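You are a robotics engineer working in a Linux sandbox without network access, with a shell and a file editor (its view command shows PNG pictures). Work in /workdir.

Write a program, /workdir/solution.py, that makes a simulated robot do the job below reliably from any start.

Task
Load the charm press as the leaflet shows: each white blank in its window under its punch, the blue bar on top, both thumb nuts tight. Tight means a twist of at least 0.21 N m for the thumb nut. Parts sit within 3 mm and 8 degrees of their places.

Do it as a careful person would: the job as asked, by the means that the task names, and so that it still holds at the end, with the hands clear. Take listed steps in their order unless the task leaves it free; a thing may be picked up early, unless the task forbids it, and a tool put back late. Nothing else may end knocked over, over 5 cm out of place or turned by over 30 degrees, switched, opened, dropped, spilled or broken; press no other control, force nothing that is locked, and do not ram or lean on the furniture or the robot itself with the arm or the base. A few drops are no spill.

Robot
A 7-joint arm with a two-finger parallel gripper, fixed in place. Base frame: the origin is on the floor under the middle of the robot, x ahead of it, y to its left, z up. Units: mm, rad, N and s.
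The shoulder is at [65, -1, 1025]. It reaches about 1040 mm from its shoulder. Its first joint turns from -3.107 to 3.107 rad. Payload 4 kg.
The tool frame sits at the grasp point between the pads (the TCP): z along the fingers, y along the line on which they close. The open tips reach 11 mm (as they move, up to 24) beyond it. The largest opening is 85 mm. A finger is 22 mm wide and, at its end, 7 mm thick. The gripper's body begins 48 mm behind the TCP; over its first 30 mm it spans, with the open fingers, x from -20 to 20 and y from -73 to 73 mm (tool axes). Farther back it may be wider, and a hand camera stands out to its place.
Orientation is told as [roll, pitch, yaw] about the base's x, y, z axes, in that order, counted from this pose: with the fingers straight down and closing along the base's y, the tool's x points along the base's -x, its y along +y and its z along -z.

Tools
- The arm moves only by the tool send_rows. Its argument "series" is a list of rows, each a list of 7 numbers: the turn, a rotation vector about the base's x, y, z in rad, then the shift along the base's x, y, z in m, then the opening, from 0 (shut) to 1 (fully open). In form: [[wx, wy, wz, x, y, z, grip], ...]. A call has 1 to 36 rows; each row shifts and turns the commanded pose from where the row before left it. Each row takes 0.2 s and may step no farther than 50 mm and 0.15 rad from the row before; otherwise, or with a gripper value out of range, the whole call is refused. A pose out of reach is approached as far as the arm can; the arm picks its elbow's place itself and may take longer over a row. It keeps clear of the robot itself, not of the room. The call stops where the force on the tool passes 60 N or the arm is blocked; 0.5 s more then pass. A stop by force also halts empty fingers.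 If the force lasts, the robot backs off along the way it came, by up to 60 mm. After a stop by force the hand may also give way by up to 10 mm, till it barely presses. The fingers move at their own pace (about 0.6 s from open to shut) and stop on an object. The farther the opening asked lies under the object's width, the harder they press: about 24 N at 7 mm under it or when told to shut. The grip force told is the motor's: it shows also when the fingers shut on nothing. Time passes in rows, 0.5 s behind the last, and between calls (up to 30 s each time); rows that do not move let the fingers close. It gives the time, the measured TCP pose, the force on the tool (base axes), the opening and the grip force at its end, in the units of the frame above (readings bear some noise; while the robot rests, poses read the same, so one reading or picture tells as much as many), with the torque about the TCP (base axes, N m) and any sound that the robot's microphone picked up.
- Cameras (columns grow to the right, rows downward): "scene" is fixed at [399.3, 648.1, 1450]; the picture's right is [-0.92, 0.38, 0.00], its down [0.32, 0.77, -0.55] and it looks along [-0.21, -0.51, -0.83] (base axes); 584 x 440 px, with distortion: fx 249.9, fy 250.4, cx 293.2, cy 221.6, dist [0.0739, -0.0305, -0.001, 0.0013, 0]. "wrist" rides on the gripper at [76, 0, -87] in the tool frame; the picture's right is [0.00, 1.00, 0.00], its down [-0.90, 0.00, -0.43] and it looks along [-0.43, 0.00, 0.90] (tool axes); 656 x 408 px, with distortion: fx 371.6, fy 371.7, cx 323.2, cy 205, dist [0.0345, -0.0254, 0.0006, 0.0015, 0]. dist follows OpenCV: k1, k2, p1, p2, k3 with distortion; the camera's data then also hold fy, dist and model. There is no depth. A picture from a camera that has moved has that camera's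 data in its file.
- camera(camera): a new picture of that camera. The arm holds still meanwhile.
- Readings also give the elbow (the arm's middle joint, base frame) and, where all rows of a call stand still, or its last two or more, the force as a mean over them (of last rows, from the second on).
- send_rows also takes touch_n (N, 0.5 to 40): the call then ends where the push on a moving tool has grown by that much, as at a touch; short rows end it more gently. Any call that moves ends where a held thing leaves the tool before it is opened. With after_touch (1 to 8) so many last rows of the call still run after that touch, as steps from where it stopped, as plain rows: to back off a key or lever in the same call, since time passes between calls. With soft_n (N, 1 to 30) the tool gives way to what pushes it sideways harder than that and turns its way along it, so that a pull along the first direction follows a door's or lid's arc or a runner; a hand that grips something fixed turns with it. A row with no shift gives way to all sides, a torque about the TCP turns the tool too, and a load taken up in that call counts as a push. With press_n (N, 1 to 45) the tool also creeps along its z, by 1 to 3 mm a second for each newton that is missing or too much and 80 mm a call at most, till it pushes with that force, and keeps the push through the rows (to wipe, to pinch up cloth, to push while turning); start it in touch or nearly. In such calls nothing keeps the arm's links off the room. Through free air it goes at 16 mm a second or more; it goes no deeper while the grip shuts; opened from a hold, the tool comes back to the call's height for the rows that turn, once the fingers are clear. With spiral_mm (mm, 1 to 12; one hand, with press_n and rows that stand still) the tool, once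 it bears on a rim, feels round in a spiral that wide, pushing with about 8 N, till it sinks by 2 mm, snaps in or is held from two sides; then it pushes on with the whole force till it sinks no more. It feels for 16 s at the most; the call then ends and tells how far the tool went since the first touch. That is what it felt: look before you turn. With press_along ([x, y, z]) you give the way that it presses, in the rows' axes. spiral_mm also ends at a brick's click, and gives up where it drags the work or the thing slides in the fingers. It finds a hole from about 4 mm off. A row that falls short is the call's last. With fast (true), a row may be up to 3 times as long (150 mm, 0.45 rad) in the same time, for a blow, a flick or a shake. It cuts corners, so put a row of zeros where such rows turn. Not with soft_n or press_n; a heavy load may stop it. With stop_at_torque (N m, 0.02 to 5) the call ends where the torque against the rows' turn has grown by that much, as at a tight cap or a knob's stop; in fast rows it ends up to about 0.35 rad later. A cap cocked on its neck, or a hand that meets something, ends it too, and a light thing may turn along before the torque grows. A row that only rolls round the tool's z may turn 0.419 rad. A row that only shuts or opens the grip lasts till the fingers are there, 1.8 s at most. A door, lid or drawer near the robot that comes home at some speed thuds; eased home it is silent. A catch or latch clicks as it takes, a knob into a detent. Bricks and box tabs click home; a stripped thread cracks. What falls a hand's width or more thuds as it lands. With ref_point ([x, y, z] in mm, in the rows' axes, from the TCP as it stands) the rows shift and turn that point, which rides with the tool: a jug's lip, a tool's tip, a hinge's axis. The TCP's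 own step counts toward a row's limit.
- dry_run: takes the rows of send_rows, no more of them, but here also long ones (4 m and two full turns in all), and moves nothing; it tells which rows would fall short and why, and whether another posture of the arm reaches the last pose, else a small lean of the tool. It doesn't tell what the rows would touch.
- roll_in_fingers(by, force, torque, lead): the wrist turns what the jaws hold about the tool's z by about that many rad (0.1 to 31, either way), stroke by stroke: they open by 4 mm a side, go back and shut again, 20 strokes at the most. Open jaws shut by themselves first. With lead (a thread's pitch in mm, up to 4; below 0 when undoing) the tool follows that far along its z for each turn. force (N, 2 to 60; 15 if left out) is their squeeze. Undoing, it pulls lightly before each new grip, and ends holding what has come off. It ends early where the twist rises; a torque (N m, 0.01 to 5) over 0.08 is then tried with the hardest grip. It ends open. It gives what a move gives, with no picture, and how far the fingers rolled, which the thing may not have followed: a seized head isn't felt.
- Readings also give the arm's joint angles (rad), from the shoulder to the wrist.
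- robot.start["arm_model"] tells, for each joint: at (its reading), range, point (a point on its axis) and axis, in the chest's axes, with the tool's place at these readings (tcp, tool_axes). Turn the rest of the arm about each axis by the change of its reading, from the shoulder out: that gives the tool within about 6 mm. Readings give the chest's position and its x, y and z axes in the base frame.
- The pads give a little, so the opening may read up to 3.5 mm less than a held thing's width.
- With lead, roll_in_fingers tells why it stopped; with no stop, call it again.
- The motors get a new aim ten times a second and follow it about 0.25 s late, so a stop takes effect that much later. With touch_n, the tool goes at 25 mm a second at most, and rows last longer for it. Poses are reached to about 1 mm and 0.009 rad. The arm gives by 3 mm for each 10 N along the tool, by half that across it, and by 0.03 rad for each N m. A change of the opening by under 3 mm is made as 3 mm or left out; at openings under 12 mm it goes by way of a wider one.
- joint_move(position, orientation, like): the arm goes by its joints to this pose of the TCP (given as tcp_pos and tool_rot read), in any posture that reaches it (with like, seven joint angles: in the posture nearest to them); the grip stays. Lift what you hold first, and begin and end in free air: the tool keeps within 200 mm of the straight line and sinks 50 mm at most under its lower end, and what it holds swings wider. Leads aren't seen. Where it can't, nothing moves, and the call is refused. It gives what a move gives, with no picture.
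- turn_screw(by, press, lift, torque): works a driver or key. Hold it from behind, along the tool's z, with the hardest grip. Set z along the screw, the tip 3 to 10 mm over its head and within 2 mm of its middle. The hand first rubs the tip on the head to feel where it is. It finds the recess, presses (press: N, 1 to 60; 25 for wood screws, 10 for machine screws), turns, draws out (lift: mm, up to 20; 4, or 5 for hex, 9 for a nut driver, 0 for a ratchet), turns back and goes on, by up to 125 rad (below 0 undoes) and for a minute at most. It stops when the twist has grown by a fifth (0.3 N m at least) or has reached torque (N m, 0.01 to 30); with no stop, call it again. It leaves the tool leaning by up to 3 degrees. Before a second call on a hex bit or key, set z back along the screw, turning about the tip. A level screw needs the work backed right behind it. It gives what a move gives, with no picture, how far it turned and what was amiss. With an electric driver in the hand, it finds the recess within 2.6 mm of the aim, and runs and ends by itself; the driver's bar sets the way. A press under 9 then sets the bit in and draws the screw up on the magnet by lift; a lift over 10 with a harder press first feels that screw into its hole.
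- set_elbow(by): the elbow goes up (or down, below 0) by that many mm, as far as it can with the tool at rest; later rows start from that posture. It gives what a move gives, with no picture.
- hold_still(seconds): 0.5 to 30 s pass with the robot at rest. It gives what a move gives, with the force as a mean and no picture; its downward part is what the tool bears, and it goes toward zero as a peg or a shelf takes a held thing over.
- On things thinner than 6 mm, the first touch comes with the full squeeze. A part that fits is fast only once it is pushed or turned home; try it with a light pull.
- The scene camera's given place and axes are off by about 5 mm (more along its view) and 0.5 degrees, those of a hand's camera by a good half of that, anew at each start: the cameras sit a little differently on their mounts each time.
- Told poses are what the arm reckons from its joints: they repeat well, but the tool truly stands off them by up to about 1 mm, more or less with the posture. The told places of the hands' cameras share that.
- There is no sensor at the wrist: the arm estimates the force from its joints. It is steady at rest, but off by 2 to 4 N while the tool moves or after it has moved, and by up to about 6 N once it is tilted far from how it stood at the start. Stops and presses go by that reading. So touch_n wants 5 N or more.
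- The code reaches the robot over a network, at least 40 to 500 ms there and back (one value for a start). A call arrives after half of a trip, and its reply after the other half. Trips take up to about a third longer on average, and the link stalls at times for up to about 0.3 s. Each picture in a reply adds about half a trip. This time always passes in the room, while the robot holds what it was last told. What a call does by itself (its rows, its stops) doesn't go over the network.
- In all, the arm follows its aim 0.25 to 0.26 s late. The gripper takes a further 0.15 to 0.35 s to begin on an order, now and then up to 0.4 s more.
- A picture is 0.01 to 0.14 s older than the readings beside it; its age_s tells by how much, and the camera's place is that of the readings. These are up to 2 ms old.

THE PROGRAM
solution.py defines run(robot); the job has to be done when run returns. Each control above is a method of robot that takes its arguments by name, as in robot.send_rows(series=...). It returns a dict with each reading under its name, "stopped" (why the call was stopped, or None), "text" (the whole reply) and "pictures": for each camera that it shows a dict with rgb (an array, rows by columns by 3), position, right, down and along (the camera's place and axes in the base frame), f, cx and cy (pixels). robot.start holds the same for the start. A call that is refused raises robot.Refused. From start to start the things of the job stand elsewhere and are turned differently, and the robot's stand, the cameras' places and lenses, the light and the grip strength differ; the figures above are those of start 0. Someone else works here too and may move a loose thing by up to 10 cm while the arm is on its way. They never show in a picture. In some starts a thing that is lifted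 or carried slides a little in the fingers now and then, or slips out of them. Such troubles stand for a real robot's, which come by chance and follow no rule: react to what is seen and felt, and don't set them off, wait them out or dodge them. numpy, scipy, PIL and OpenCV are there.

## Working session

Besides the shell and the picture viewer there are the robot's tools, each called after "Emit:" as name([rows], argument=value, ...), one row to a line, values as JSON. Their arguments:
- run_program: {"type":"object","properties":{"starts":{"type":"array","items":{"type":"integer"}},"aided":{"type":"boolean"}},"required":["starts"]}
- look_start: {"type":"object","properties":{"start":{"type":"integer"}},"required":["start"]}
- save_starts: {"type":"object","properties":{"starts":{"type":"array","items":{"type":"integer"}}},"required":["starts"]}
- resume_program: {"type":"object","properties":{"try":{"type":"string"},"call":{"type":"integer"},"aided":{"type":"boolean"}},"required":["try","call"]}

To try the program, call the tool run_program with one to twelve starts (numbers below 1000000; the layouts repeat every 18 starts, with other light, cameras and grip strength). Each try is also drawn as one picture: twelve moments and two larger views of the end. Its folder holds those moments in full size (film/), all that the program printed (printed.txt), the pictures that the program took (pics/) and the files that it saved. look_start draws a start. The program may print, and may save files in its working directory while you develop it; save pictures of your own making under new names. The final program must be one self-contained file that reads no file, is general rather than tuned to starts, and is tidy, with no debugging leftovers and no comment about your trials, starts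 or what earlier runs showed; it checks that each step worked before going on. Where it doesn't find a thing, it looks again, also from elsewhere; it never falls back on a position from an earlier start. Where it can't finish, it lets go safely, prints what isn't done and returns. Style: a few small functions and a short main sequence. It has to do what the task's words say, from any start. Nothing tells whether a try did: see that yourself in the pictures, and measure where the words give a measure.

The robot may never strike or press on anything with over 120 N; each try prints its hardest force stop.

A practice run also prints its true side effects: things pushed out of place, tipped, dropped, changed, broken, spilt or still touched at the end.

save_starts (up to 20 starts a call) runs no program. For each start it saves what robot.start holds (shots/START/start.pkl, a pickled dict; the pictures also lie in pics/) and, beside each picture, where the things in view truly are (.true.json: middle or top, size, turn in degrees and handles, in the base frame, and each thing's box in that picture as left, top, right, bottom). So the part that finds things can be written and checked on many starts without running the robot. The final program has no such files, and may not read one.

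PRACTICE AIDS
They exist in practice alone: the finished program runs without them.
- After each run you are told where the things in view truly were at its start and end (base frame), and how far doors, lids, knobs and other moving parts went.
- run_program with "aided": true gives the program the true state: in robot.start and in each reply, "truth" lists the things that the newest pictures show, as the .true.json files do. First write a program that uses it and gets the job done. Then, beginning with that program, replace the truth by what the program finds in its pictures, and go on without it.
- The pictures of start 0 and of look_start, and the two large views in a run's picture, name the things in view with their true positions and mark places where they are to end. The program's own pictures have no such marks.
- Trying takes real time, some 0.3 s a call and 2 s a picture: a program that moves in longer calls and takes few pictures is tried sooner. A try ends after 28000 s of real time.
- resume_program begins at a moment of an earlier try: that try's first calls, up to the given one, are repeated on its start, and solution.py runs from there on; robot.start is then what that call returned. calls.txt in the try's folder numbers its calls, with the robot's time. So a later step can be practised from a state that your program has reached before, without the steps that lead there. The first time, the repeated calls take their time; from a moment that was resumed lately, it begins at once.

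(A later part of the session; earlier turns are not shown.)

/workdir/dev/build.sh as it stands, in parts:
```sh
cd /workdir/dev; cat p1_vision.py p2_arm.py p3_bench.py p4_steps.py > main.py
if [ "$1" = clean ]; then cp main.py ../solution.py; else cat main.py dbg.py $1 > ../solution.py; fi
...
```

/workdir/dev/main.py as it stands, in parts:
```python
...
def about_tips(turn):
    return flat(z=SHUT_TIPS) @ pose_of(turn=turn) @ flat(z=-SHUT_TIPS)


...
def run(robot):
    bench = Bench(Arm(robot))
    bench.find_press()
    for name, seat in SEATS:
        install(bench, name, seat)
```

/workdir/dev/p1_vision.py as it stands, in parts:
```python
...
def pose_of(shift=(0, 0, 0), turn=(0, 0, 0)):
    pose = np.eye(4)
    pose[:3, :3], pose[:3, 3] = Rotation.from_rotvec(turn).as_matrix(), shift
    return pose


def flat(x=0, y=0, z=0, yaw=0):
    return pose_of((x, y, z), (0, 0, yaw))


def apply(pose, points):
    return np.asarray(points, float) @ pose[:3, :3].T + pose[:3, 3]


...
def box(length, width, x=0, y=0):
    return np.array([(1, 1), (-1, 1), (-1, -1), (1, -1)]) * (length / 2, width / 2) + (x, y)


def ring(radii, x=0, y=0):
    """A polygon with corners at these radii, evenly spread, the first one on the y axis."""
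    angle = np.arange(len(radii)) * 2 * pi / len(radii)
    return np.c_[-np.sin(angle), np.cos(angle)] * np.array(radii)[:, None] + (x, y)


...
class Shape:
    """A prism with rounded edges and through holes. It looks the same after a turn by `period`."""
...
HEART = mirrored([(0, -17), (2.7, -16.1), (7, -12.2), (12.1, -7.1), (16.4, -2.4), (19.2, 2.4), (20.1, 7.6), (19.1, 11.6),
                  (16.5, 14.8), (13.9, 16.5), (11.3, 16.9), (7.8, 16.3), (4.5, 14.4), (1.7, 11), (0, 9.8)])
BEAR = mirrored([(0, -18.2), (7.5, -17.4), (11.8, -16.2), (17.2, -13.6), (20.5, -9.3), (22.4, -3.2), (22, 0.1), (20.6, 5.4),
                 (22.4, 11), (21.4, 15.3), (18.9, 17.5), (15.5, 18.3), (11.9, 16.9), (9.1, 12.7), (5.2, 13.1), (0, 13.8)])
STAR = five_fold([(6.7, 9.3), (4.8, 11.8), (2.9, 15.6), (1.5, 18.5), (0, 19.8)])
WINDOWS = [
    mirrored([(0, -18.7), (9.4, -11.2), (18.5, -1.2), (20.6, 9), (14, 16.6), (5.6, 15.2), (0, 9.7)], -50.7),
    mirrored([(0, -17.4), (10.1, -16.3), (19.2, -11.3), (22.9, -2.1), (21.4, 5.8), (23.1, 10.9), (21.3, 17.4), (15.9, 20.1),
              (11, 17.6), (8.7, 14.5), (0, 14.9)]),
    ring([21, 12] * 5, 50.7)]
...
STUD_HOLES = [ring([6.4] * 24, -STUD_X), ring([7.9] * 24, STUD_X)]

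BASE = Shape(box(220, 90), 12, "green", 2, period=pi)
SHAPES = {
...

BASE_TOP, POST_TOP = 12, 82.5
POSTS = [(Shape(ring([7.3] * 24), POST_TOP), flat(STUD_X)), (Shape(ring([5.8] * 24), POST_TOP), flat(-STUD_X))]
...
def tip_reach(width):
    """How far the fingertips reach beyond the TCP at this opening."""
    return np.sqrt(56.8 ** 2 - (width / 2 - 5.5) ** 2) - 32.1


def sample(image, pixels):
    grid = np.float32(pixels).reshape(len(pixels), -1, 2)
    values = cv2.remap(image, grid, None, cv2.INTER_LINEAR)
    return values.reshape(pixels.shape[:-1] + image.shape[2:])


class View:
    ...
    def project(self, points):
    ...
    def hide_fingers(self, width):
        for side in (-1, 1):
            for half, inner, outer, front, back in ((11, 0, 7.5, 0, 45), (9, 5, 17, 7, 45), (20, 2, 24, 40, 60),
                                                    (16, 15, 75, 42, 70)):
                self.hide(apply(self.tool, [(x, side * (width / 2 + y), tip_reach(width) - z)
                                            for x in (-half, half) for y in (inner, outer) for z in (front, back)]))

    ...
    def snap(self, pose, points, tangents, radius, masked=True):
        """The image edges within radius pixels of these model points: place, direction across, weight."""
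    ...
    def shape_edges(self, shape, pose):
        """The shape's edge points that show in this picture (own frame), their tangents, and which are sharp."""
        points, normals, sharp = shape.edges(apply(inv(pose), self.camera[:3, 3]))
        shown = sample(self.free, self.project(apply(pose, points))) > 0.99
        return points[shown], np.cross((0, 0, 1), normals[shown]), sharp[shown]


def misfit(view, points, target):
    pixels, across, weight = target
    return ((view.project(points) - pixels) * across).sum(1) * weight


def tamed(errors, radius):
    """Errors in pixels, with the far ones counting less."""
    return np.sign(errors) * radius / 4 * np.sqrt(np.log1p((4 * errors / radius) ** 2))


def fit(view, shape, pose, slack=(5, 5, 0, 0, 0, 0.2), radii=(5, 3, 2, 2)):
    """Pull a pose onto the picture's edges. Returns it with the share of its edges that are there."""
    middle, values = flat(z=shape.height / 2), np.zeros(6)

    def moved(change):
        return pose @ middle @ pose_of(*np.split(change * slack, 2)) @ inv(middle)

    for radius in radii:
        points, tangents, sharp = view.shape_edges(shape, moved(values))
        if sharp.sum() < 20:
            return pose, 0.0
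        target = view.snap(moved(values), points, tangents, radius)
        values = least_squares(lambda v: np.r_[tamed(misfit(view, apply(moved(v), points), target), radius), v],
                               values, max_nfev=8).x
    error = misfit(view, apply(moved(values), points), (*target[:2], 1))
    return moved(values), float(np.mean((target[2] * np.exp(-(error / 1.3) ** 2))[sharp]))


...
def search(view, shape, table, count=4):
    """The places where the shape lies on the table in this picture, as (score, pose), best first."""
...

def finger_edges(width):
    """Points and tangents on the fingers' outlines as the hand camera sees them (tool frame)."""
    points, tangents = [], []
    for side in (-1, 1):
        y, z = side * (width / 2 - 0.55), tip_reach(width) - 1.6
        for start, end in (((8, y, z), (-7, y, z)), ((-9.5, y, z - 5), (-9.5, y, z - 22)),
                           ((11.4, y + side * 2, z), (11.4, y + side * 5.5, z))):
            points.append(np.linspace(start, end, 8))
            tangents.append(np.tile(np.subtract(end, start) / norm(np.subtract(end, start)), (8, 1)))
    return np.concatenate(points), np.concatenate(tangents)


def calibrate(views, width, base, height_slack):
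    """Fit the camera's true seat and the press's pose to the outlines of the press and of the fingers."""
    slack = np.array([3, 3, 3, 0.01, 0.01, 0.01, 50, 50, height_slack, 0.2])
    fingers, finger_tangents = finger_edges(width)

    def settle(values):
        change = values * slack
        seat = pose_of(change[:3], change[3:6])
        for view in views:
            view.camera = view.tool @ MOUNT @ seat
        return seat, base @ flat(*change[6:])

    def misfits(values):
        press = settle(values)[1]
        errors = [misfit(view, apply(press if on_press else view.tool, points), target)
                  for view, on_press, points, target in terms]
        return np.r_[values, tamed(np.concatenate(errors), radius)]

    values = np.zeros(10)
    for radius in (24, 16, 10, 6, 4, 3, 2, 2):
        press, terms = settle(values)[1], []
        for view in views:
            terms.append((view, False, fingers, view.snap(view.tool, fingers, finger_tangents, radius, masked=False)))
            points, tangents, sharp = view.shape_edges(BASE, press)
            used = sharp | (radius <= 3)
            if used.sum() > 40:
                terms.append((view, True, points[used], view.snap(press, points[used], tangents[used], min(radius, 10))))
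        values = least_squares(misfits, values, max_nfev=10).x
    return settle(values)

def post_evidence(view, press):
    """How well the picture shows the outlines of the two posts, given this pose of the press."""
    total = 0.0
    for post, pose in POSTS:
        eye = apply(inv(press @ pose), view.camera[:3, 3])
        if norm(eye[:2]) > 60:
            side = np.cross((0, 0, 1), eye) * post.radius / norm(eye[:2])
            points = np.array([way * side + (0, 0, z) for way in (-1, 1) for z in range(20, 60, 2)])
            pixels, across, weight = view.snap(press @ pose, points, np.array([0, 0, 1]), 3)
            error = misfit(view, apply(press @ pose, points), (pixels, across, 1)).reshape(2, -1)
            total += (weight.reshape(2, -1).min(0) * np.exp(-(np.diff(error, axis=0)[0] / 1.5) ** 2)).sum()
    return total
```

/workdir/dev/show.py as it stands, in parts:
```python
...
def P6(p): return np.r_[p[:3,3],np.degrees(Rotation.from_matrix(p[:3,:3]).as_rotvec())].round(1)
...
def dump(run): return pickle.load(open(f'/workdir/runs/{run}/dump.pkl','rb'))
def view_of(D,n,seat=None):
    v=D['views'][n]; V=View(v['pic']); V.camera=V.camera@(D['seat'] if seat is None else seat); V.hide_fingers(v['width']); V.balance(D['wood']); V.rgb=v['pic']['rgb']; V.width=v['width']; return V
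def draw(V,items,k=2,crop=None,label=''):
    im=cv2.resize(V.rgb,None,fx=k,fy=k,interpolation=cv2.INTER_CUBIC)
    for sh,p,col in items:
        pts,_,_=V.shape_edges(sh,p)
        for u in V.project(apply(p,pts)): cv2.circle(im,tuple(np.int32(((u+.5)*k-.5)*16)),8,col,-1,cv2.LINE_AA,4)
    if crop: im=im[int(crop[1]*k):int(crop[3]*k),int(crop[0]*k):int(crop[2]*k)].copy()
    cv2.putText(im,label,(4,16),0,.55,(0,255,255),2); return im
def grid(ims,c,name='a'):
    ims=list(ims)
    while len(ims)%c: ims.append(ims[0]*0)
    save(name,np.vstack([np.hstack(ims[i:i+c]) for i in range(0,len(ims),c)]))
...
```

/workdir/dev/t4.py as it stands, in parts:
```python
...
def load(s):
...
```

```bash
cd /workdir/dev; export OMP_NUM_THREADS=1; python3 - <<'E'
s=open('p1_vision.py').read()
old=s[s.index("BASE = Shape("):s.index("BASE_TOP, POST_TOP")]
s=s.replace(old,'''BASE = Shape(box(220, 90), 12, "green", 1.8, period=pi)
SHAPES = {
    "anvil pad": Shape(box(148, 48), 12, "black", 1.9, period=pi),
    "die plate": Shape(box(207.7, 51.7), 14, "white", 0.2, WINDOWS + STUD_HOLES),
    "star blank": Shape(STAR, 9, "white", 0.9, period=2 * pi / 5),
    "bear blank": Shape(BEAR, 9, "white", 0.8),
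    "heart blank": Shape(HEART, 9, "white", 0.8),
    "star punch": Shape(STAR, 22, "yellow", 1.0, period=2 * pi / 5),
    "bear punch": Shape(BEAR, 22, "red", 0.9),
    "heart punch": Shape(HEART, 22, "pink", 0.7),
    "clamp bar": Shape(box(208, 32), 12, "blue", 1.1, STUD_HOLES),
    "thumb nut": Shape(ring([14.35] * 36), 14, "brass", 0.3, [ring([4.2] * 24)], period=pi / 18),
}

''')
s=s.replace('''        y, z = side * (width / 2 - 0.55), tip_reach(width) - 1.6
''','''        y, z = side * (width / 2 - 0.8), tip_reach(width) - 1.6
''').replace("((11.4, y + side * 2, z), (11.4, y + side * 5.5, z))","((9.6, y + side * 2, z), (9.6, y + side * 5.5, z))")
open('p1_vision.py','w').write(s)
E
cat p1_vision.py p2_arm.py p3_bench.py p4_steps.py > main.py
cat > k3.py <<'E'
import sys
exec(open('/workdir/dev/show.py').read().split("if __name__")[0])
RUN=pickle.load(open('/tmp/run.pkl','rb')); out={}
for r,R in zip(sorted(glob.glob('/workdir/runs/011_*')),RUN):
    r=r.split('/')[-1]; D=dump(r); ns=[n for n in sorted(D['views']) if n>0][:7]
    views=[view_of(D,n,np.eye(4)) for n in ns]
    p=calibrate(views,views[0].width,D['press']@flat(2,-2,3),50)[1]; dz=p[2,3]-D['press'][2,3]; p[2,3]=D['press'][2,3]
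    seat,press=calibrate(views,views[0].width,p,0); out[r]=(seat,press)
    print(r,P6(seat),P6(inv(R['seat'])@seat),P6(inv(R['press'])@press)[:2],'dz %.1f'%dz)
pickle.dump(out,open('/tmp/seats.pkl','wb'))
E
python3 k3.py
```

```text
011_start18 [ 3.5 -2.8  1.7  0.3  0.   0.2] [-0.  -0.  -0.1 -0.  -0.  -0. ] [-0.  0.] dz -0.4
011_start19 [ 1.2  0.6 -4.4 -0.2  0.3 -0.3] [-0.1  0.  -0.4 -0.   0.   0. ] [ 0.1 -0.1] dz -0.2
011_start21 [ 0.9 -0.1 -2.1  0.1 -0.1  0.5] [ 0.   0.1 -0.2  0.   0.  -0. ] [-0.1  0. ] dz -0.7
011_start22 [ 0.5 -1.4 11.7 -0.   0.3 -0.2] [ 0.1  0.  -0.1  0.  -0.   0. ] [ 0.2 -0. ] dz -0.3
011_start23 [ 0.9 -0.9 -2.3  0.1 -0.2  0.3] [ 0.1  0.  -0.  -0.  -0.  -0. ] [-0.2 -0.1] dz -0.6
011_start24 [ 2.2 -0.6 -4.2  0.2  0.  -0. ] [ 0.   0.  -0.1 -0.  -0.  -0. ] [-0.  -0.1] dz 0.0
011_start25 [ 0.2 -0.2 -0.2 -0.  -0.   0.1] [ 0.1  0.1 -0.  -0.  -0.  -0. ] [-0.3 -0.2] dz 0.2
011_start26 [ 1.8  1.6  1.7 -0.1 -0.1  0. ] [-0.   0.  -0.2 -0.   0.  -0.1] [-0.  -0.1] dz -0.3
011_start27 [ 0.2  0.2  1.  -0.2 -0.3 -0.3] [ 0.   0.1 -0.2  0.   0.  -0. ] [-0.1 -0.1] dz 0.3
011_start28 [ 2.5 -1.  -4.5  0.1  0.2 -0.2] [ 0.1 -0.   0.1 -0.  -0.  -0. ] [-0. -0.] dz -0.9
011_start29 [ 0.9 -2.9 -0.  -0.1  0.2  0. ] [ 0.  -0.1 -0.2 -0.   0.  -0. ] [-0. -0.] dz -0.1
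011_start31 [ 3.7  3.4 -2.8  0.1 -0.1 -0.1] [-0.2  0.1  0.3  0.   0.  -0. ] [-0.1 -0.1] dz -0.3
```

```bash
cd /workdir/dev; export OMP_NUM_THREADS=1; cat > k4.py <<'E'
import sys
exec(open('/workdir/dev/show.py').read().split("if __name__")[0])
S=pickle.load(open('/tmp/seats.pkl','rb')); rng=np.random.default_rng(1); M0=MOUNT.copy(); bad=0
for r,(seat,press) in S.items():
    D=dump(r); ns=[n for n in sorted(D['views']) if n>0][:7]
    for k in range(5):
        MOUNT=M0; views=[view_of(D,n,np.eye(4)) for n in ns]
        e=rng.normal(size=6)*(3,3,6,.005,.005,.005)*1.5; E=pose_of(e[:3],e[3:])
        MOUNT=M0@seat@inv(E)
        for v in views: v.camera=v.tool@MOUNT; v.free[3:-3,3:-3]=1; v.hide_fingers(v.width)
        p0=max([o for v in views[:4] for o in search(v,BASE,press[2,3],2)],key=lambda o:o[0])[1]
        p=calibrate(views,views[0].width,p0,50)[1]; p[2,3]=press[2,3]
        s2,p2=calibrate(views,views[0].width,p,0); err=P6(inv(E)@s2)
        if norm(err[:3])>.7: print(r,e[:3],err); bad+=1
print('bad',bad)
E
time python3 k4.py
```

```text
011_start18 [-12.2   -8.5   -1.57] [13.5  4.1 -0.1 -1.3 -0.3  0. ]
011_start19 [ 9.53 -5.   -3.4 ] [-11.2   3.8  -0.5  -1.3  -0.3  -0. ]
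011_start23 [  6.86  -6.86 -22.2 ] [-3.3  0.5 18.9 -1.4 -1.7 -0.3]
011_start25 [  4.33 -12.2    0.38] [-5.8 14.7  2.4  0.9 -0.7 -0. ]
011_start28 [ -2.82   1.5  -22.12] [ 2.8 -0.2 19.5 -1.9  1.6 -0.1]
011_start28 [  3.88  -0.18 -16.01] [-4.9  3.1 10.3  0.6  0.9  0.1]
011_start28 [-6.26 -1.02 -7.88] [ 4.7  3.1 10.9  0.5 -1.  -0.2]
011_start29 [-7.5   6.26 -0.73] [ 9.9 -4.5 -0.2  1.1  0.4  0. ]
bad 8
real	2m25.902s
user	2m25.256s
sys	0m0.477s
```

```bash
cd /workdir/dev; export OMP_NUM_THREADS=1; cat > k5.py <<'E'
import sys
exec(open('/workdir/dev/show.py').read().split("if __name__")[0])
S=pickle.load(open('/tmp/seats.pkl','rb')); allsh=[]
for r,(seat,press) in S.items():
    if r.endswith('22'): continue
    D=dump(r)
    for f in D['fits']:
        if f[1]=='__init__':
            V=view_of(D,f[0],seat); sh=SHAPES[f[2][0]]; name=f[2][0]
            p,s0=fit(V,sh,f[3],(2,2,0,0,0,.1),(10,6,4,3,2,2)); hold=inv(p)@V.tool
            if s0<.6: print(r[-2:],f[0],name,'INIT %.2f'%s0)
        if f[1]=='follow':
            V=view_of(D,f[0],seat); before=V.tool@inv(hold)
            p,s=fit(V,sh,before,(.5,.5,0,0,0,.02),(4,3,2,2)); d=(inv(V.tool)@p-inv(V.tool)@before)[:3,3]
            allsh.append(norm(d))
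            if norm(d)>.45 or s<.7*s0:
                starts=[V.tool@about_tips((0,pitch,0))@flat(z=drop)@inv(hold) for pitch in (0,-.06,.06,-.15,.15) for drop in (0,4)]
                q,t=max((fit(V,sh,st,(2,2,2,.05,.05,.05),(12,8,5,3,2,2)) for st in starts),key=lambda o:o[1])
                m=inv(V.tool)@q@hold; tips=apply(m,(0,0,20))-(0,0,20)
                print(r[-2:],f[0],name,'%.2f -> %.2f'%(s0,s),d[:2],'free %.2f'%t,tips.round(1),P6(m)[3:])
                if t>s+.15: hold=inv(q)@V.tool
print(np.percentile(allsh,[50,75,90]))
E
time python3 k5.py
```

```text
18 35 anvil pad 0.97 -> 0.58 [-0.11 -0.09] free 0.64 [-0.1 -0.1  0.5] [0.2 0.5 0.1]
18 37 anvil pad 0.97 -> 0.61 [-0.11 -0.04] free 0.68 [ 0.1 -0.1  0.5] [1.1 0.8 0.2]
18 60 die plate INIT 0.50
18 89 star blank 0.83 -> 0.84 [-0.69  0.13] free 0.89 [-0.3  0.  -0.5] [ 0.  -0.5 -2.5]
18 91 star blank 0.83 -> 0.88 [-0.63  0.07] free 0.91 [-0.8 -0.1  0.2] [-0.3 -1.7 -2.9]
18 111 bear blank 0.73 -> 0.56 [ 0.92 -0.15] free 0.94 [ 1.1 -0.1 -0.2] [0.3 3.  0.9]
19 34 anvil pad 0.94 -> 0.60 [-0.22 -0.01] free 0.68 [-0.3 -0.1  0.5] [-1.8  0.2 -0. ]
19 36 anvil pad 0.94 -> 0.59 [-0.07  0.09] free 0.60 [-0.   0.   0.3] [ 0.2 -0.2 -0.1]
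21 44 anvil pad 0.93 -> 0.51 [0.37 0.02] free 0.54 [-3.5 -0.6  2.6] [-1.1  5.8  1.4]
21 46 anvil pad 0.93 -> 0.46 [0.35 0.02] free 0.54 [-3.2 -0.5  2.2] [2.2 4.2 0.9]
21 120 bear blank 0.67 -> 0.75 [ 0.39 -0.4 ] free 0.68 [ 1.5 -0.1 -2.2] [ 1.1  2.8 -1.3]
21 122 bear blank 0.67 -> 0.75 [ 0.53 -0.41] free 0.72 [ 1.5 -0.1 -2.3] [ 0.8  2.6 -1.5]
21 136 heart blank INIT 0.52
21 158 bear punch INIT 0.50
21 164 bear punch 0.50 -> 0.76 [0.31 0.36] free 0.89 [ 1.1  0.5 -1.1] [-0.4  1.5 -1.3]
21 202 heart punch INIT 0.43
21 204 heart punch 0.43 -> 0.67 [0.56 0.19] free 0.68 [0.2 0.2 0.5] [-0.5  0.1  0.1]
21 246 thumb nut INIT 0.55
23 34 anvil pad 0.91 -> 0.56 [ 0.32 -0.03] free 0.61 [ 0.2  0.2 -0.8] [-0.3 -1.2 -0.3]
23 36 anvil pad 0.91 -> 0.50 [ 0.34 -0.01] free 0.55 [-3.4 -0.7  2.7] [2.4 5.  1.1]
23 109 bear blank 0.70 -> 0.79 [ 0.46 -0.02] free 0.89 [ 1.4  0.1 -1.2] [0.8 0.1 0.2]
24 30 anvil pad 0.83 -> 0.88 [0.54 0.  ] free 0.89 [ 0.  -0.   0.2] [-0.3  0.4 -0. ]
24 34 anvil pad 0.83 -> 0.60 [-0.13  0.69] free 0.80 [ 0.2 -0.   2.9] [-0.1 -1.7 -0.1]
24 104 star blank 0.87 -> 0.20 [0.71 0.09] free 0.86 [-2.5 -0.1 -0.7] [0.3 3.  3.8]
24 147 heart blank 0.69 -> 0.84 [-1.01  0.28] free 0.87 [-0.8  0.5 -0.5] [0.2 0.4 1.6]
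24 149 heart blank 0.69 -> 0.79 [-1.1   0.25] free 0.81 [-0.4  0.5 -1.2] [0.8 1.1 1.3]
24 163 bear punch INIT 0.57
24 252 thumb nut INIT 0.57
25 34 anvil pad 0.92 -> 0.63 [ 0.19 -0.04] free 0.80 [-3.6 -0.1  0.1] [0.3 1.  0.1]
25 119 heart blank 0.88 -> 0.71 [0.11 0.45] free 0.73 [-0.1  0.4  0.4] [-1.2 -0.2 -0.7]
25 123 heart blank 0.88 -> 0.09 [-0.29  0.04] free 0.37 [ 1.4  1.3 -2.7] [-4.  -6.3  4.8]
25 125 heart blank 0.88 -> 0.29 [0.1  0.18] free 0.36 [ 1.7  0.2 -2.2] [1.6 1.7 0.9]
26 43 anvil pad 0.91 -> 0.60 [ 0.35 -0.13] free 0.76 [-3.2 -0.  -0.2] [0.8 0.7 0.2]
26 45 anvil pad 0.91 -> 0.63 [ 0.02 -0.02] free 0.63 [-0.  -0.   0.1] [0.5 0.1 0.1]
27 34 anvil pad 0.92 -> 0.57 [ 0.43 -0.03] free 0.62 [-3.  -0.6  2.1] [2.5 5.  1. ]
27 36 anvil pad 0.92 -> 0.49 [ 0.44 -0.03] free 0.55 [-3.1 -0.7  2.6] [2.6 5.1 1.1]
27 60 die plate INIT 0.39
27 74 die plate INIT 0.39
27 88 die plate INIT 0.49
27 143 bear blank 0.71 -> 0.49 [-0.1  -0.12] free 0.59 [ 1.4 -0.1 -1.9] [-0.   2.4  0.1]
27 163 heart blank INIT 0.57
27 185 bear punch INIT 0.57
27 187 bear punch 0.57 -> 0.72 [ 0.51 -0.05] free 0.84 [ 0.5 -0.  -0.1] [ 1.6  2.5 -0. ]
28 184 heart punch 0.70 -> 0.72 [-0.38 -0.57] free 0.85 [ 1.3 -0.6 -1.2] [ 0.2 -4.   2.4]
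28 247 thumb nut INIT 0.59
29 56 die plate 0.73 -> 0.47 [-0.08  0.76] free 0.72 [ 0.1 -0.   1.3] [-0.2  2.9  0. ]
31 34 anvil pad 0.89 -> 0.52 [0.34 0.13] free 0.60 [-3.1 -0.6  2.7] [2.9 4.8 1.1]
31 36 anvil pad 0.89 -> 0.58 [0.34 0.12] free 0.59 [0.1 0.1 0.3] [-0.2 -0.4 -0.1]
31 50 die plate INIT 0.40
31 250 thumb nut INIT 0.60
[0.09 0.18 0.34]
real	0m43.256s
user	0m43.031s
sys	0m0.275s
```

```bash
cd /workdir/dev; export OMP_NUM_THREADS=1; cat > k6.py <<'E'
exec(open('/workdir/dev/show.py').read().split("if __name__")[0])
S=pickle.load(open('/tmp/seats.pkl','rb')); ims=[]
for s,ns in ((25,(119,123)),(24,(100,104)),(24,(30,34)),(27,(139,143)),(21,(200,202)),(21,(40,44))):
    r='011_start%d'%s; D=dump(r)
    for n in ns:
        n=min(D['views'],key=lambda m:abs(m-n)); V=view_of(D,n,S[r][0]); ims.append(draw(V,[],2,(205,130,455,340),'%d/%d'%(s,n)))
grid(ims,4)
E
python3 k6.py; grep -n -B3 -A3 "slipped" ../runs/011_start24/log.txt | cut -c1-260
```

```text
363-252 camera
364-   # fit __init__ thumb nut [-0.4 -0.2  0.  -0.   0.   1.2] 0.64
365-253 > n=2 d=[-0.7, -0.3, 25.7] g=0 t 412.2 [360.  254.6 788. ] F [-0.2  1.   0.7] M-0.20 w 0.0 STOP row 2: the held thing left the tool; the commanded pose is now the measured one
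366:   # TROUBLE the part slipped out of the fingers
367-254 > n=4 d=[0.0, 0.0, 85.7] g=0 t 413.6 [360.4 254.6 873.6] F [-1.1 -1.1  0.7] M-0.03 w 0.0  
368-255 > n=15 d=[71.8, -391.5, 0.0] g=85 t 417.4 [ 431.5 -137.   873.2] F [0.3 2.7 0.4] M-0.14 w 85.2  
369-256 camera
```

View /workdir/pics/a.png

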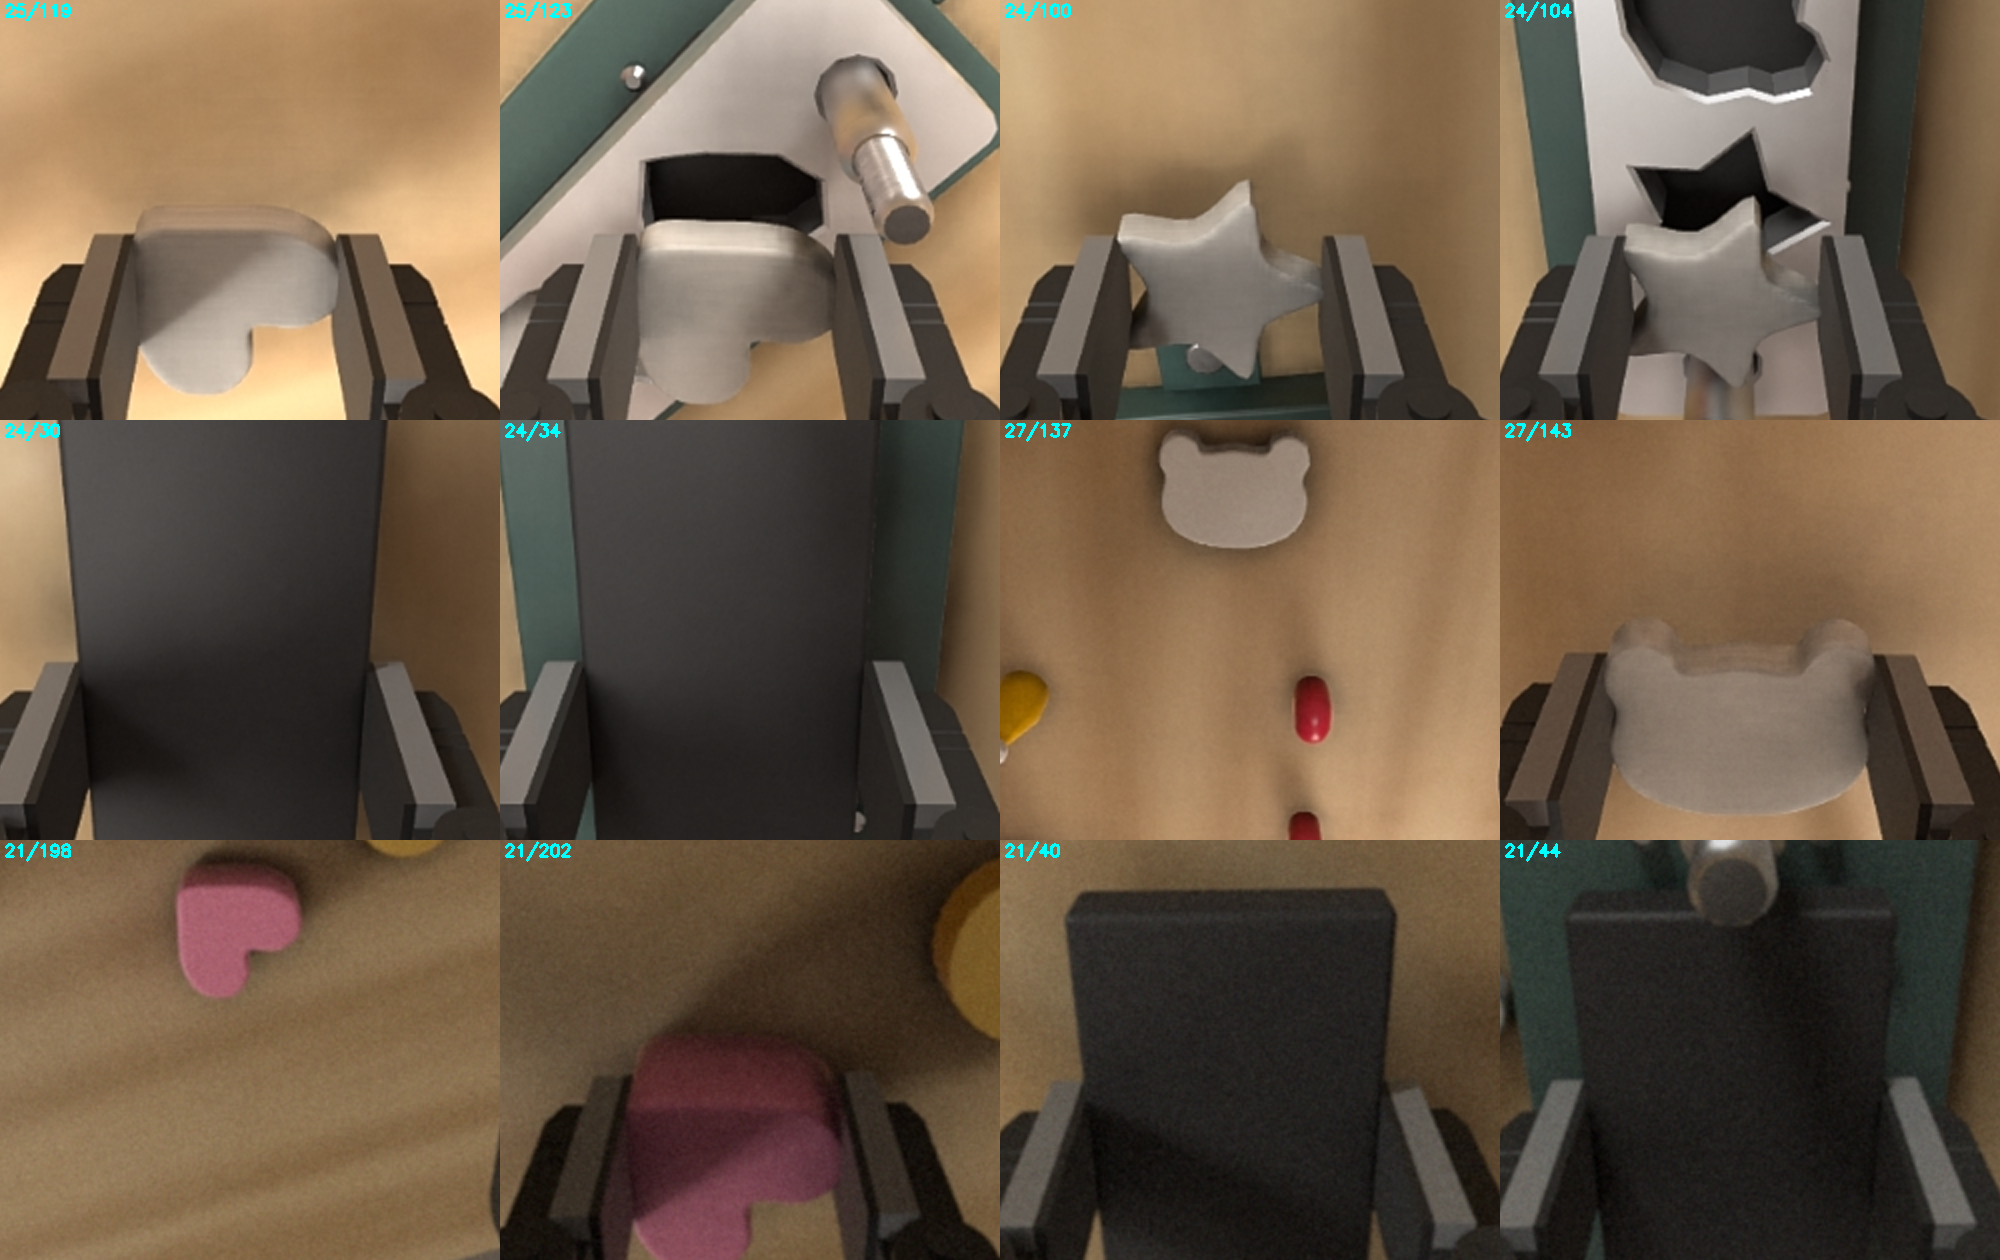

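```bash
cd /workdir/dev; cat x2.py; grep -v "#" ../runs/010_start2/log.txt | cut -c1-420 | tail -22; cat t7.py | head -40
```

```text
def _run(robot):
    arm=Arm(robot); b=Bench.__new__(Bench); LOG.bench=b; b.arm=arm; arm.opening=0; arm.yaw=lean_and_yaw(arm.tool)[1]; arm.yaw=heading(arm.tool)-pi+wrist_turn(arm.tool)
    b.camera_seat=np.array([[0.9999845877317064, 0.0012115134302615167, -0.005418167057024914, -0.49535156767055877], [-0.001172623320297077, 0.9999735707366343, 0.0071751503659775485, -0.4825330405044628], [0.005426716649893332, -0.007168686311590728, 0.9999595795245766, 4.322902535591192], [0.0, 0.0, 0.0, 1.0]]); b.wood=np.array([-0.32659581303596497, 0.0243357066065073, 5.04224157333374]); b.press=flat(562.8,199.8,734.4,-pi/2); b.placed=[]; b.loose=[]
    v=b.picture(); sh=SHAPES['thumb nut']
    p,s=fit(v,sh,v.tool@DOWN@flat(z=-29.1),(3,3,0,0,0,0),(8,5,3,2,2)); hold=inv(p)@v.tool; LOG.say(P6(hold))
    goal=flat(*apply(b.press,(STUD_X,0,67))-p[:3,3])@v.tool
    arm.move(raised(goal,19)); b.picture()
    arm.move(raised(goal,0),step=1.5,touch_n=8); LOG.say('left',arm.tool[2,3]-goal[2,3]); b.picture()
    arm.send(np.zeros((5,6)),press_n=10); LOG.say('left',arm.tool[2,3]-goal[2,3])
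    arm.send(np.zeros((5,6)),press_n=10,spiral_mm=3); LOG.say('left',arm.tool[2,3]-goal[2,3]); b.picture()
    arm.send(np.tile([0,0,-.3,0,0,-.00006],(5,1)),press_n=6,stop_at_torque=.3); LOG.say('left',arm.tool[2,3]-goal[2,3])
    for _ in range(5):
        arm.note(robot.roll_in_fingers(by=25,force=15,torque=0.3,lead=1.25)); LOG.say('left',arm.tool[2,3]-goal[2,3],arm.reading['text']); b.picture()
        if arm.reading['stopped']: break
    arm.grip(0)
    arm.send(np.tile([0,0,-.03,0,0,0],(20,1)),stop_at_torque=.26); LOG.say(arm.reading['text'])
    arm.grip(45); arm.rise(900); b.picture()
chest axes: [[1.0, 0.0, 0.0], [0.0, 1.0, 0.0], [0.0, 0.0, 1.0]]
fingers rolled: 11.886
strokes: 7
stopped: the twist at the wrist rose to the torque asked for
15 camera
16 > n=1 d=[0.0, 0.0, 0.0] g=0 t 642.5 [562.9 111.3 830.7] F [-0.4 -0.7  0.1] M-0.15 w 30.1  
17 > stop_at_torque=0.26 n=20 d=[0.0, 0.0, 0.0] g=0 t 643.8 [562.9 111.3 830.7] F [-0.5  0.  -0.5] M-0.18 w 30.1 STOP row 3: the torque grew by the amount asked; the commanded pose is now the measured one
tcp_pos: [562.9, 111.3, 830.7]
tool_rot: [-0.033, 0.021, 0.475]
ft_force: [-0.5, 0.0, -0.5]
moment: [-0.12, 0.0, -0.18]
width: 30.1
finger_force: 39.3
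joint angles: [0.658, 0.81, 0.728, 1.566, -0.562, 0.997, -2.443]
elbow: [308.1, 183.0, 1311.9]
joints allow a turn about the tool's z of: [0.873, -6.283]
chest position: [-0.1, 0.0, 1024.8]
chest axes: [[1.0, 0.0, 0.0], [0.0, 1.0, 0.0], [0.0, 0.0, 1.0]]
stopped in row 3: the torque grew by the amount asked; the commanded pose is now the measured one
18 > n=1 d=[0.0, 0.0, 0.0] g=45 t 645.3 [562.9 111.3 830.7] F [-1.  -0.2 -0.5] M-0.13 w 45.2  
19 > n=4 d=[0.0, 0.0, 69.3] g=45 t 647.1 [563.5 110.8 900.3] F [-0.9  1.  -0.4] M-0.03 w 45.2  
20 camera
exec(open('/workdir/dev/show.py').read().split('if __name')[0])
from lib import data
from multiprocessing import Pool
def offsets(V,sh,p):
    """signed outward offset (mm) of the image edge per group"""
    eye=apply(inv(p),V.camera[:3,3]); pts,nrm,sharp=sh.edges(eye); tan=np.cross((0,0,1),nrm)
    px,ac,w=V.snap(p,pts,tan,4); e=misfit(V,apply(p,pts),(px,ac,1)); g=misfit(V,apply(p,pts+nrm*.5),(px,ac,1))-e
    off=-e/g*.5; ok=(w>.5)&(sample(V.free,V.project(apply(p,pts)))>.99); n=len(sh.rim); top=np.arange(len(pts))<n
    outer=np.r_[sh.outer,np.ones(len(pts)-n,bool)]
    G={'top':top&outer&sharp,'crease':top&outer&~sharp,'foot':~top,'thin':~outer&(pts[:,0]<-75),'thick':~outer&(pts[:,0]>75),'win':~outer&(abs(pts[:,0])<75),'end':outer&sharp&(abs(nrm[:,0])>.9)&sh.long}
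    return {k:np.median(off[m&ok]) for k,m in G.items() if (m&ok).sum()>5}
def work(s):
    cv2.setNumThreads(1)
    D=data(s); Vs=[View(r['pictures']['wrist']) for r in D]; w=np.mean([r['read']['width'] for r in D])
    wood=np.median(np.concatenate([V.tones[:250].reshape(-1,3) for V in Vs[:4]]),0)
    for V in Vs: V.hide_fingers(w); V.balance(wood)
    seat,base=calibrate(Vs[:7],w,search(Vs[1],BASE,735)[0][1],50); z=base[2,3]; base[2,3]=735
    seat2,base2=calibrate(Vs[:7],w,base,0); out=[]
    for r,V in zip(D[7:],Vs[7:]):
        V.camera=V.tool@MOUNT@seat2; sh=SHAPES[r['tag']]
        t=min((t for t in r['truth'] if t['name']==r['tag']),key=lambda t:norm(t['centre'][:2]-V.tool[:2,3]),default=None)
        if t is None: continue
        p0=flat(*t['centre'][:2],735,np.radians(t['yaw']))@flat(y=-1.9*('star' in t['name']))
        p,sup=fit(V,sh,p0)
        out.append((r['tag'],offsets(V,sh,p),np.r_[V.tool[:2,:2].T@(p[:2,3]-p0[:2,3]),sup],s))
    return s,z,P6(seat),P6(seat2),out
if __name__=='__main__':
    with Pool(2) as P: R=P.map(work,range(18))
    for r in R[:6]: print(*r[:4])
    O=sum((r[4] for r in R),[])
    for n in SHAPES:
        o=[x for x in O if x[0]==n]; E=np.array([x[2] for x in o])
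        print(n,E.mean(0),E.std(0),{k:'%.2f±%.2f'%(np.median([x[1][k] for x in o if k in x[1]]),np.std([x[1][k] for x in o if k in x[1]])) for k in sorted({k for x in o for k in x[1]})})
    D=dump('009_start2'); Vs=[view_of(D,n,np.eye(4)) for n in (4,6,8,10,12,15,18)]; b=D['press'].copy()
    seat,b=calibrate(Vs,85.1,b,50); print(P6(seat),P6(b)); b[2,3]=734.4
    seat,b=calibrate(Vs,85.1,b,0); print(P6(seat),P6(b)); pickle.dump((seat,b),open('seat2.pkl','wb'))
```

```bash
cd /workdir/dev; grep -E "^[0-9]+ |# left" ../runs/010_start2/log.txt | cut -c1-250 | head -28; grep -E "tool_rot|moment" ../runs/010_start2/log.txt
```

```text
1 camera
2 > n=2 d=[-5.6, -1.5, -6.2] g=0 t 409.3 [559.8 111.3 849.4] F [0.2 0.1 0.1] M0.01 w 30.1  
3 camera
4 > touch_n=8 n=13 d=[-1.0, -0.3, -19.2] g=0 t 413.3 [561.1 110.3 837.4] F [ 4.  -0.1  0. ] M0.05 w 30.1 STOP row 13: TOUCH
   # left 7.026628160741893
5 camera
6 > press_n=10 n=5 d=[0.0, 0.0, 0.0] g=0 t 415.9 [561.  110.3 837.4] F [ 1.8 -1.8  8.7] M0.04 w 30.1  
   # left 7.026628160741893
7 > press_n=10 spiral_mm=3 n=5 d=[0.0, 0.0, 0.0] g=0 t 433.1 [560.9 110.3 837.1] F [ 5.8 -3.9  8.3] M-0.01 w 30.1  the tool went since the first touch: [-0.1, 0.1, -0.3]
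   # left 6.726628160741939
8 camera
9 > press_n=6 stop_at_torque=0.3 n=5 d=[0.0, 0.0, -0.3] g=0 t 436.9 [562.3 112.3 836.6] F [10.1 -1.2  6.1] M0.15 w 30.1  
   # left 6.226628160741939
10 roll_in_fingers by=25 force=15 torque=0.3 lead=1.25 t 501.8 [562.6 111.6 835. ] F [-0.1  0.2  1.2] M-0.07 w 44.8  fingers rolled: 14.486 | strokes: 6
   # left 4.626628160741916 time_s: 501.8
11 camera
12 roll_in_fingers by=25 force=15 torque=0.3 lead=1.25 t 563.7 [563.3 111.1 833.3] F [-0.7  0.4  1.1] M-0.06 w 44.8  fingers rolled: 12.566 | strokes: 5
   # left 2.9266281607418705 time_s: 563.7
13 camera
14 roll_in_fingers by=25 force=15 torque=0.3 lead=1.25 t 640.3 [562.9 111.3 830.7] F [-0.3 -0.7  0.1] M-0.18 w 43.2 STOP fingers rolled: 11.886 | strokes: 7 | stopped: the twist at the wrist rose to the torque asked for
   # left 0.32662816074196144 time_s: 640.3
15 camera
16 > n=1 d=[0.0, 0.0, 0.0] g=0 t 642.5 [562.9 111.3 830.7] F [-0.4 -0.7  0.1] M-0.15 w 30.1  
17 > stop_at_torque=0.26 n=20 d=[0.0, 0.0, 0.0] g=0 t 643.8 [562.9 111.3 830.7] F [-0.5  0.  -0.5] M-0.18 w 30.1 STOP row 3: the torque grew by the amount asked; the commanded pose is now the measured one
18 > n=1 d=[0.0, 0.0, 0.0] g=45 t 645.3 [562.9 111.3 830.7] F [-1.  -0.2 -0.5] M-0.13 w 45.2  
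19 > n=4 d=[0.0, 0.0, 69.3] g=45 t 647.1 [563.5 110.8 900.3] F [-0.9  1.  -0.4] M-0.03 w 45.2  
20 camera
tool_rot: [-0.04, -0.005, -0.107]
moment: [-0.18, 0.02, -0.07]
tool_rot: [-0.044, -0.009, -0.106]
moment: [-0.09, -0.04, -0.06]
tool_rot: [-0.033, 0.021, 0.484]
moment: [0.08, 0.13, -0.18]
tool_rot: [-0.033, 0.021, 0.475]
moment: [-0.12, 0.0, -0.18]
```

```bash
cd /workdir/dev; export OMP_NUM_THREADS=1; python3 - <<'E'
s=open('p1_vision.py').read()
old=s[s.index("def finger_edges"):s.index("def post_evidence")]
new='''def finger_edges(width):
    """Points, tangents and outward normals on the fingers' outlines as the hand camera sees them (tool frame)."""
    edges = []
    for side in (-1, 1):
        y, z = side * (width / 2 - 0.8), tip_reach(width) - 1.6
        for start, end, normal in (((8, y, z), (-7, y, z), (0, -side, 0)),
                                   ((-9.5, y, z - 5), (-9.5, y, z - 22), (0, -side, 0)),
                                   ((9.6, y + side * 2, z), (9.6, y + side * 5.5, z), (1, 0, 0))):
            tangent = np.subtract(end, start) / norm(np.subtract(end, start))
            edges += [(point, tangent, normal) for point in np.linspace(start, end, 8)]
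    return np.array(edges).transpose(1, 0, 2)


def rough_seat(views, width):
    """The shift of the camera at which the fingers' outlines part dark from bright."""
    view, (points, _, normals) = views[0], finger_edges(width)
    light = np.log(np.median([view.image.mean(2) for view in views], 0) + 4)
    shifts = np.mgrid[-14:15, -14:15, -26:27:2].reshape(3, -1).T
    moves = shifts @ view.camera[:3, :3].T
    inner, outer = (sample(light, view.project(apply(view.tool, points + normals * way) - moves[:, None])) for way in (-1, 1))
    return shifts[np.clip(outer - inner, -0.5, 0.5).sum(1).argmax()]


def calibrate(views, width, seat, base, height_slack):
    """Fit the camera's true seat and the press's pose to the outlines of the press and of the fingers."""
    slack = np.array([3, 3, 5, 0.01, 0.01, 0.01, 50, 50, height_slack, 0.2])
    fingers, finger_tangents, _ = finger_edges(width)

    def settle(values):
        change = values * slack
        shifted = seat @ pose_of(change[:3], change[3:6])
        for view in views:
            view.camera = view.tool @ MOUNT @ shifted
        return shifted, base @ flat(*change[6:])

    def misfits(values):
        press = settle(values)[1]
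        errors = [misfit(view, apply(press if on_press else view.tool, points), target)
                  for view, on_press, points, target in terms]
        return np.r_[values, tamed(np.concatenate(errors), radius)]

    values = np.zeros(10)
    for radius in (16, 12, 10, 6, 4, 3, 2, 2):
        press, terms = settle(values)[1], []
        for view in views:
            terms.append((view, False, fingers, view.snap(view.tool, fingers, finger_tangents, min(radius, 6), masked=False)))
            points, tangents, sharp = view.shape_edges(BASE, press)
            used = sharp | (radius <= 3)
            if used.sum() > 40:
                terms.append((view, True, points[used], view.snap(press, points[used], tangents[used], radius)))
        values = least_squares(misfits, values, max_nfev=10).x
    return settle(values)


'''
s=s.replace(old,new)
s=s.replace("return moved(values), float(np.mean((target[2] * np.exp(-(error / 1.3) ** 2))[sharp]))","return moved(values), float(np.average(target[2] * np.exp(-(error / 1.3) ** 2), weights=np.where(sharp, 1, CW)))")
s=s.replace("def misfit(","CW = 1\n\n\ndef misfit(")
open('p1_vision.py','w').write(s)
E
cat p1_vision.py p2_arm.py p3_bench.py p4_steps.py > main.py
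cat > k4.py <<'E'
import sys
exec(open('/workdir/dev/show.py').read().split("if __name__")[0])
from multiprocessing import Pool
S=pickle.load(open('/tmp/seats.pkl','rb')); M0=MOUNT.copy()
def work(r):
    global MOUNT
    cv2.setNumThreads(1); seat,press=S[r]; rng=np.random.default_rng(int(r[-2:]))
    D=dump(r); ns=[n for n in sorted(D['views']) if n>0][:7]; res=[]
    for k in range(5):
        MOUNT=M0; views=[view_of(D,n,np.eye(4)) for n in ns]
        e=rng.normal(size=6)*(3,3,6,.005,.005,.005)*1.5; E=pose_of(e[:3],e[3:])
        MOUNT=M0@seat@inv(E)
        for v in views: v.camera=v.tool@MOUNT; v.free[3:-3,3:-3]=1; v.hide_fingers(v.width)
        s0=pose_of(rough_seat(views[:4],views[0].width))
        for v in views: v.camera=v.tool@MOUNT@s0
        p0=max([o for v in views[:4] for o in search(v,BASE,press[2,3],2)],key=lambda o:o[0])[1]
        s1,p=calibrate(views,views[0].width,s0,p0,50); p[2,3]=press[2,3]
        s2,p2=calibrate(views,views[0].width,s1,p,0); err=P6(inv(E)@s2)
        res.append(s0[:3,3]-e[:3])
        if norm(err[:3])>.5: print(r,e[:3],s0[:3,3],err,flush=True)
    return res
with Pool(2) as P: R=np.concatenate(P.map(work,list(S)))
print(R.mean(0),R.std(0),abs(R).max(0))
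E
time python3 k4.py
```

```text
[ 0.22  0.01 -0.18] [1.15 1.02 0.87] [3.12 2.57 2.  ]
real	1m18.287s
user	2m29.176s
sys	0m4.136s
```

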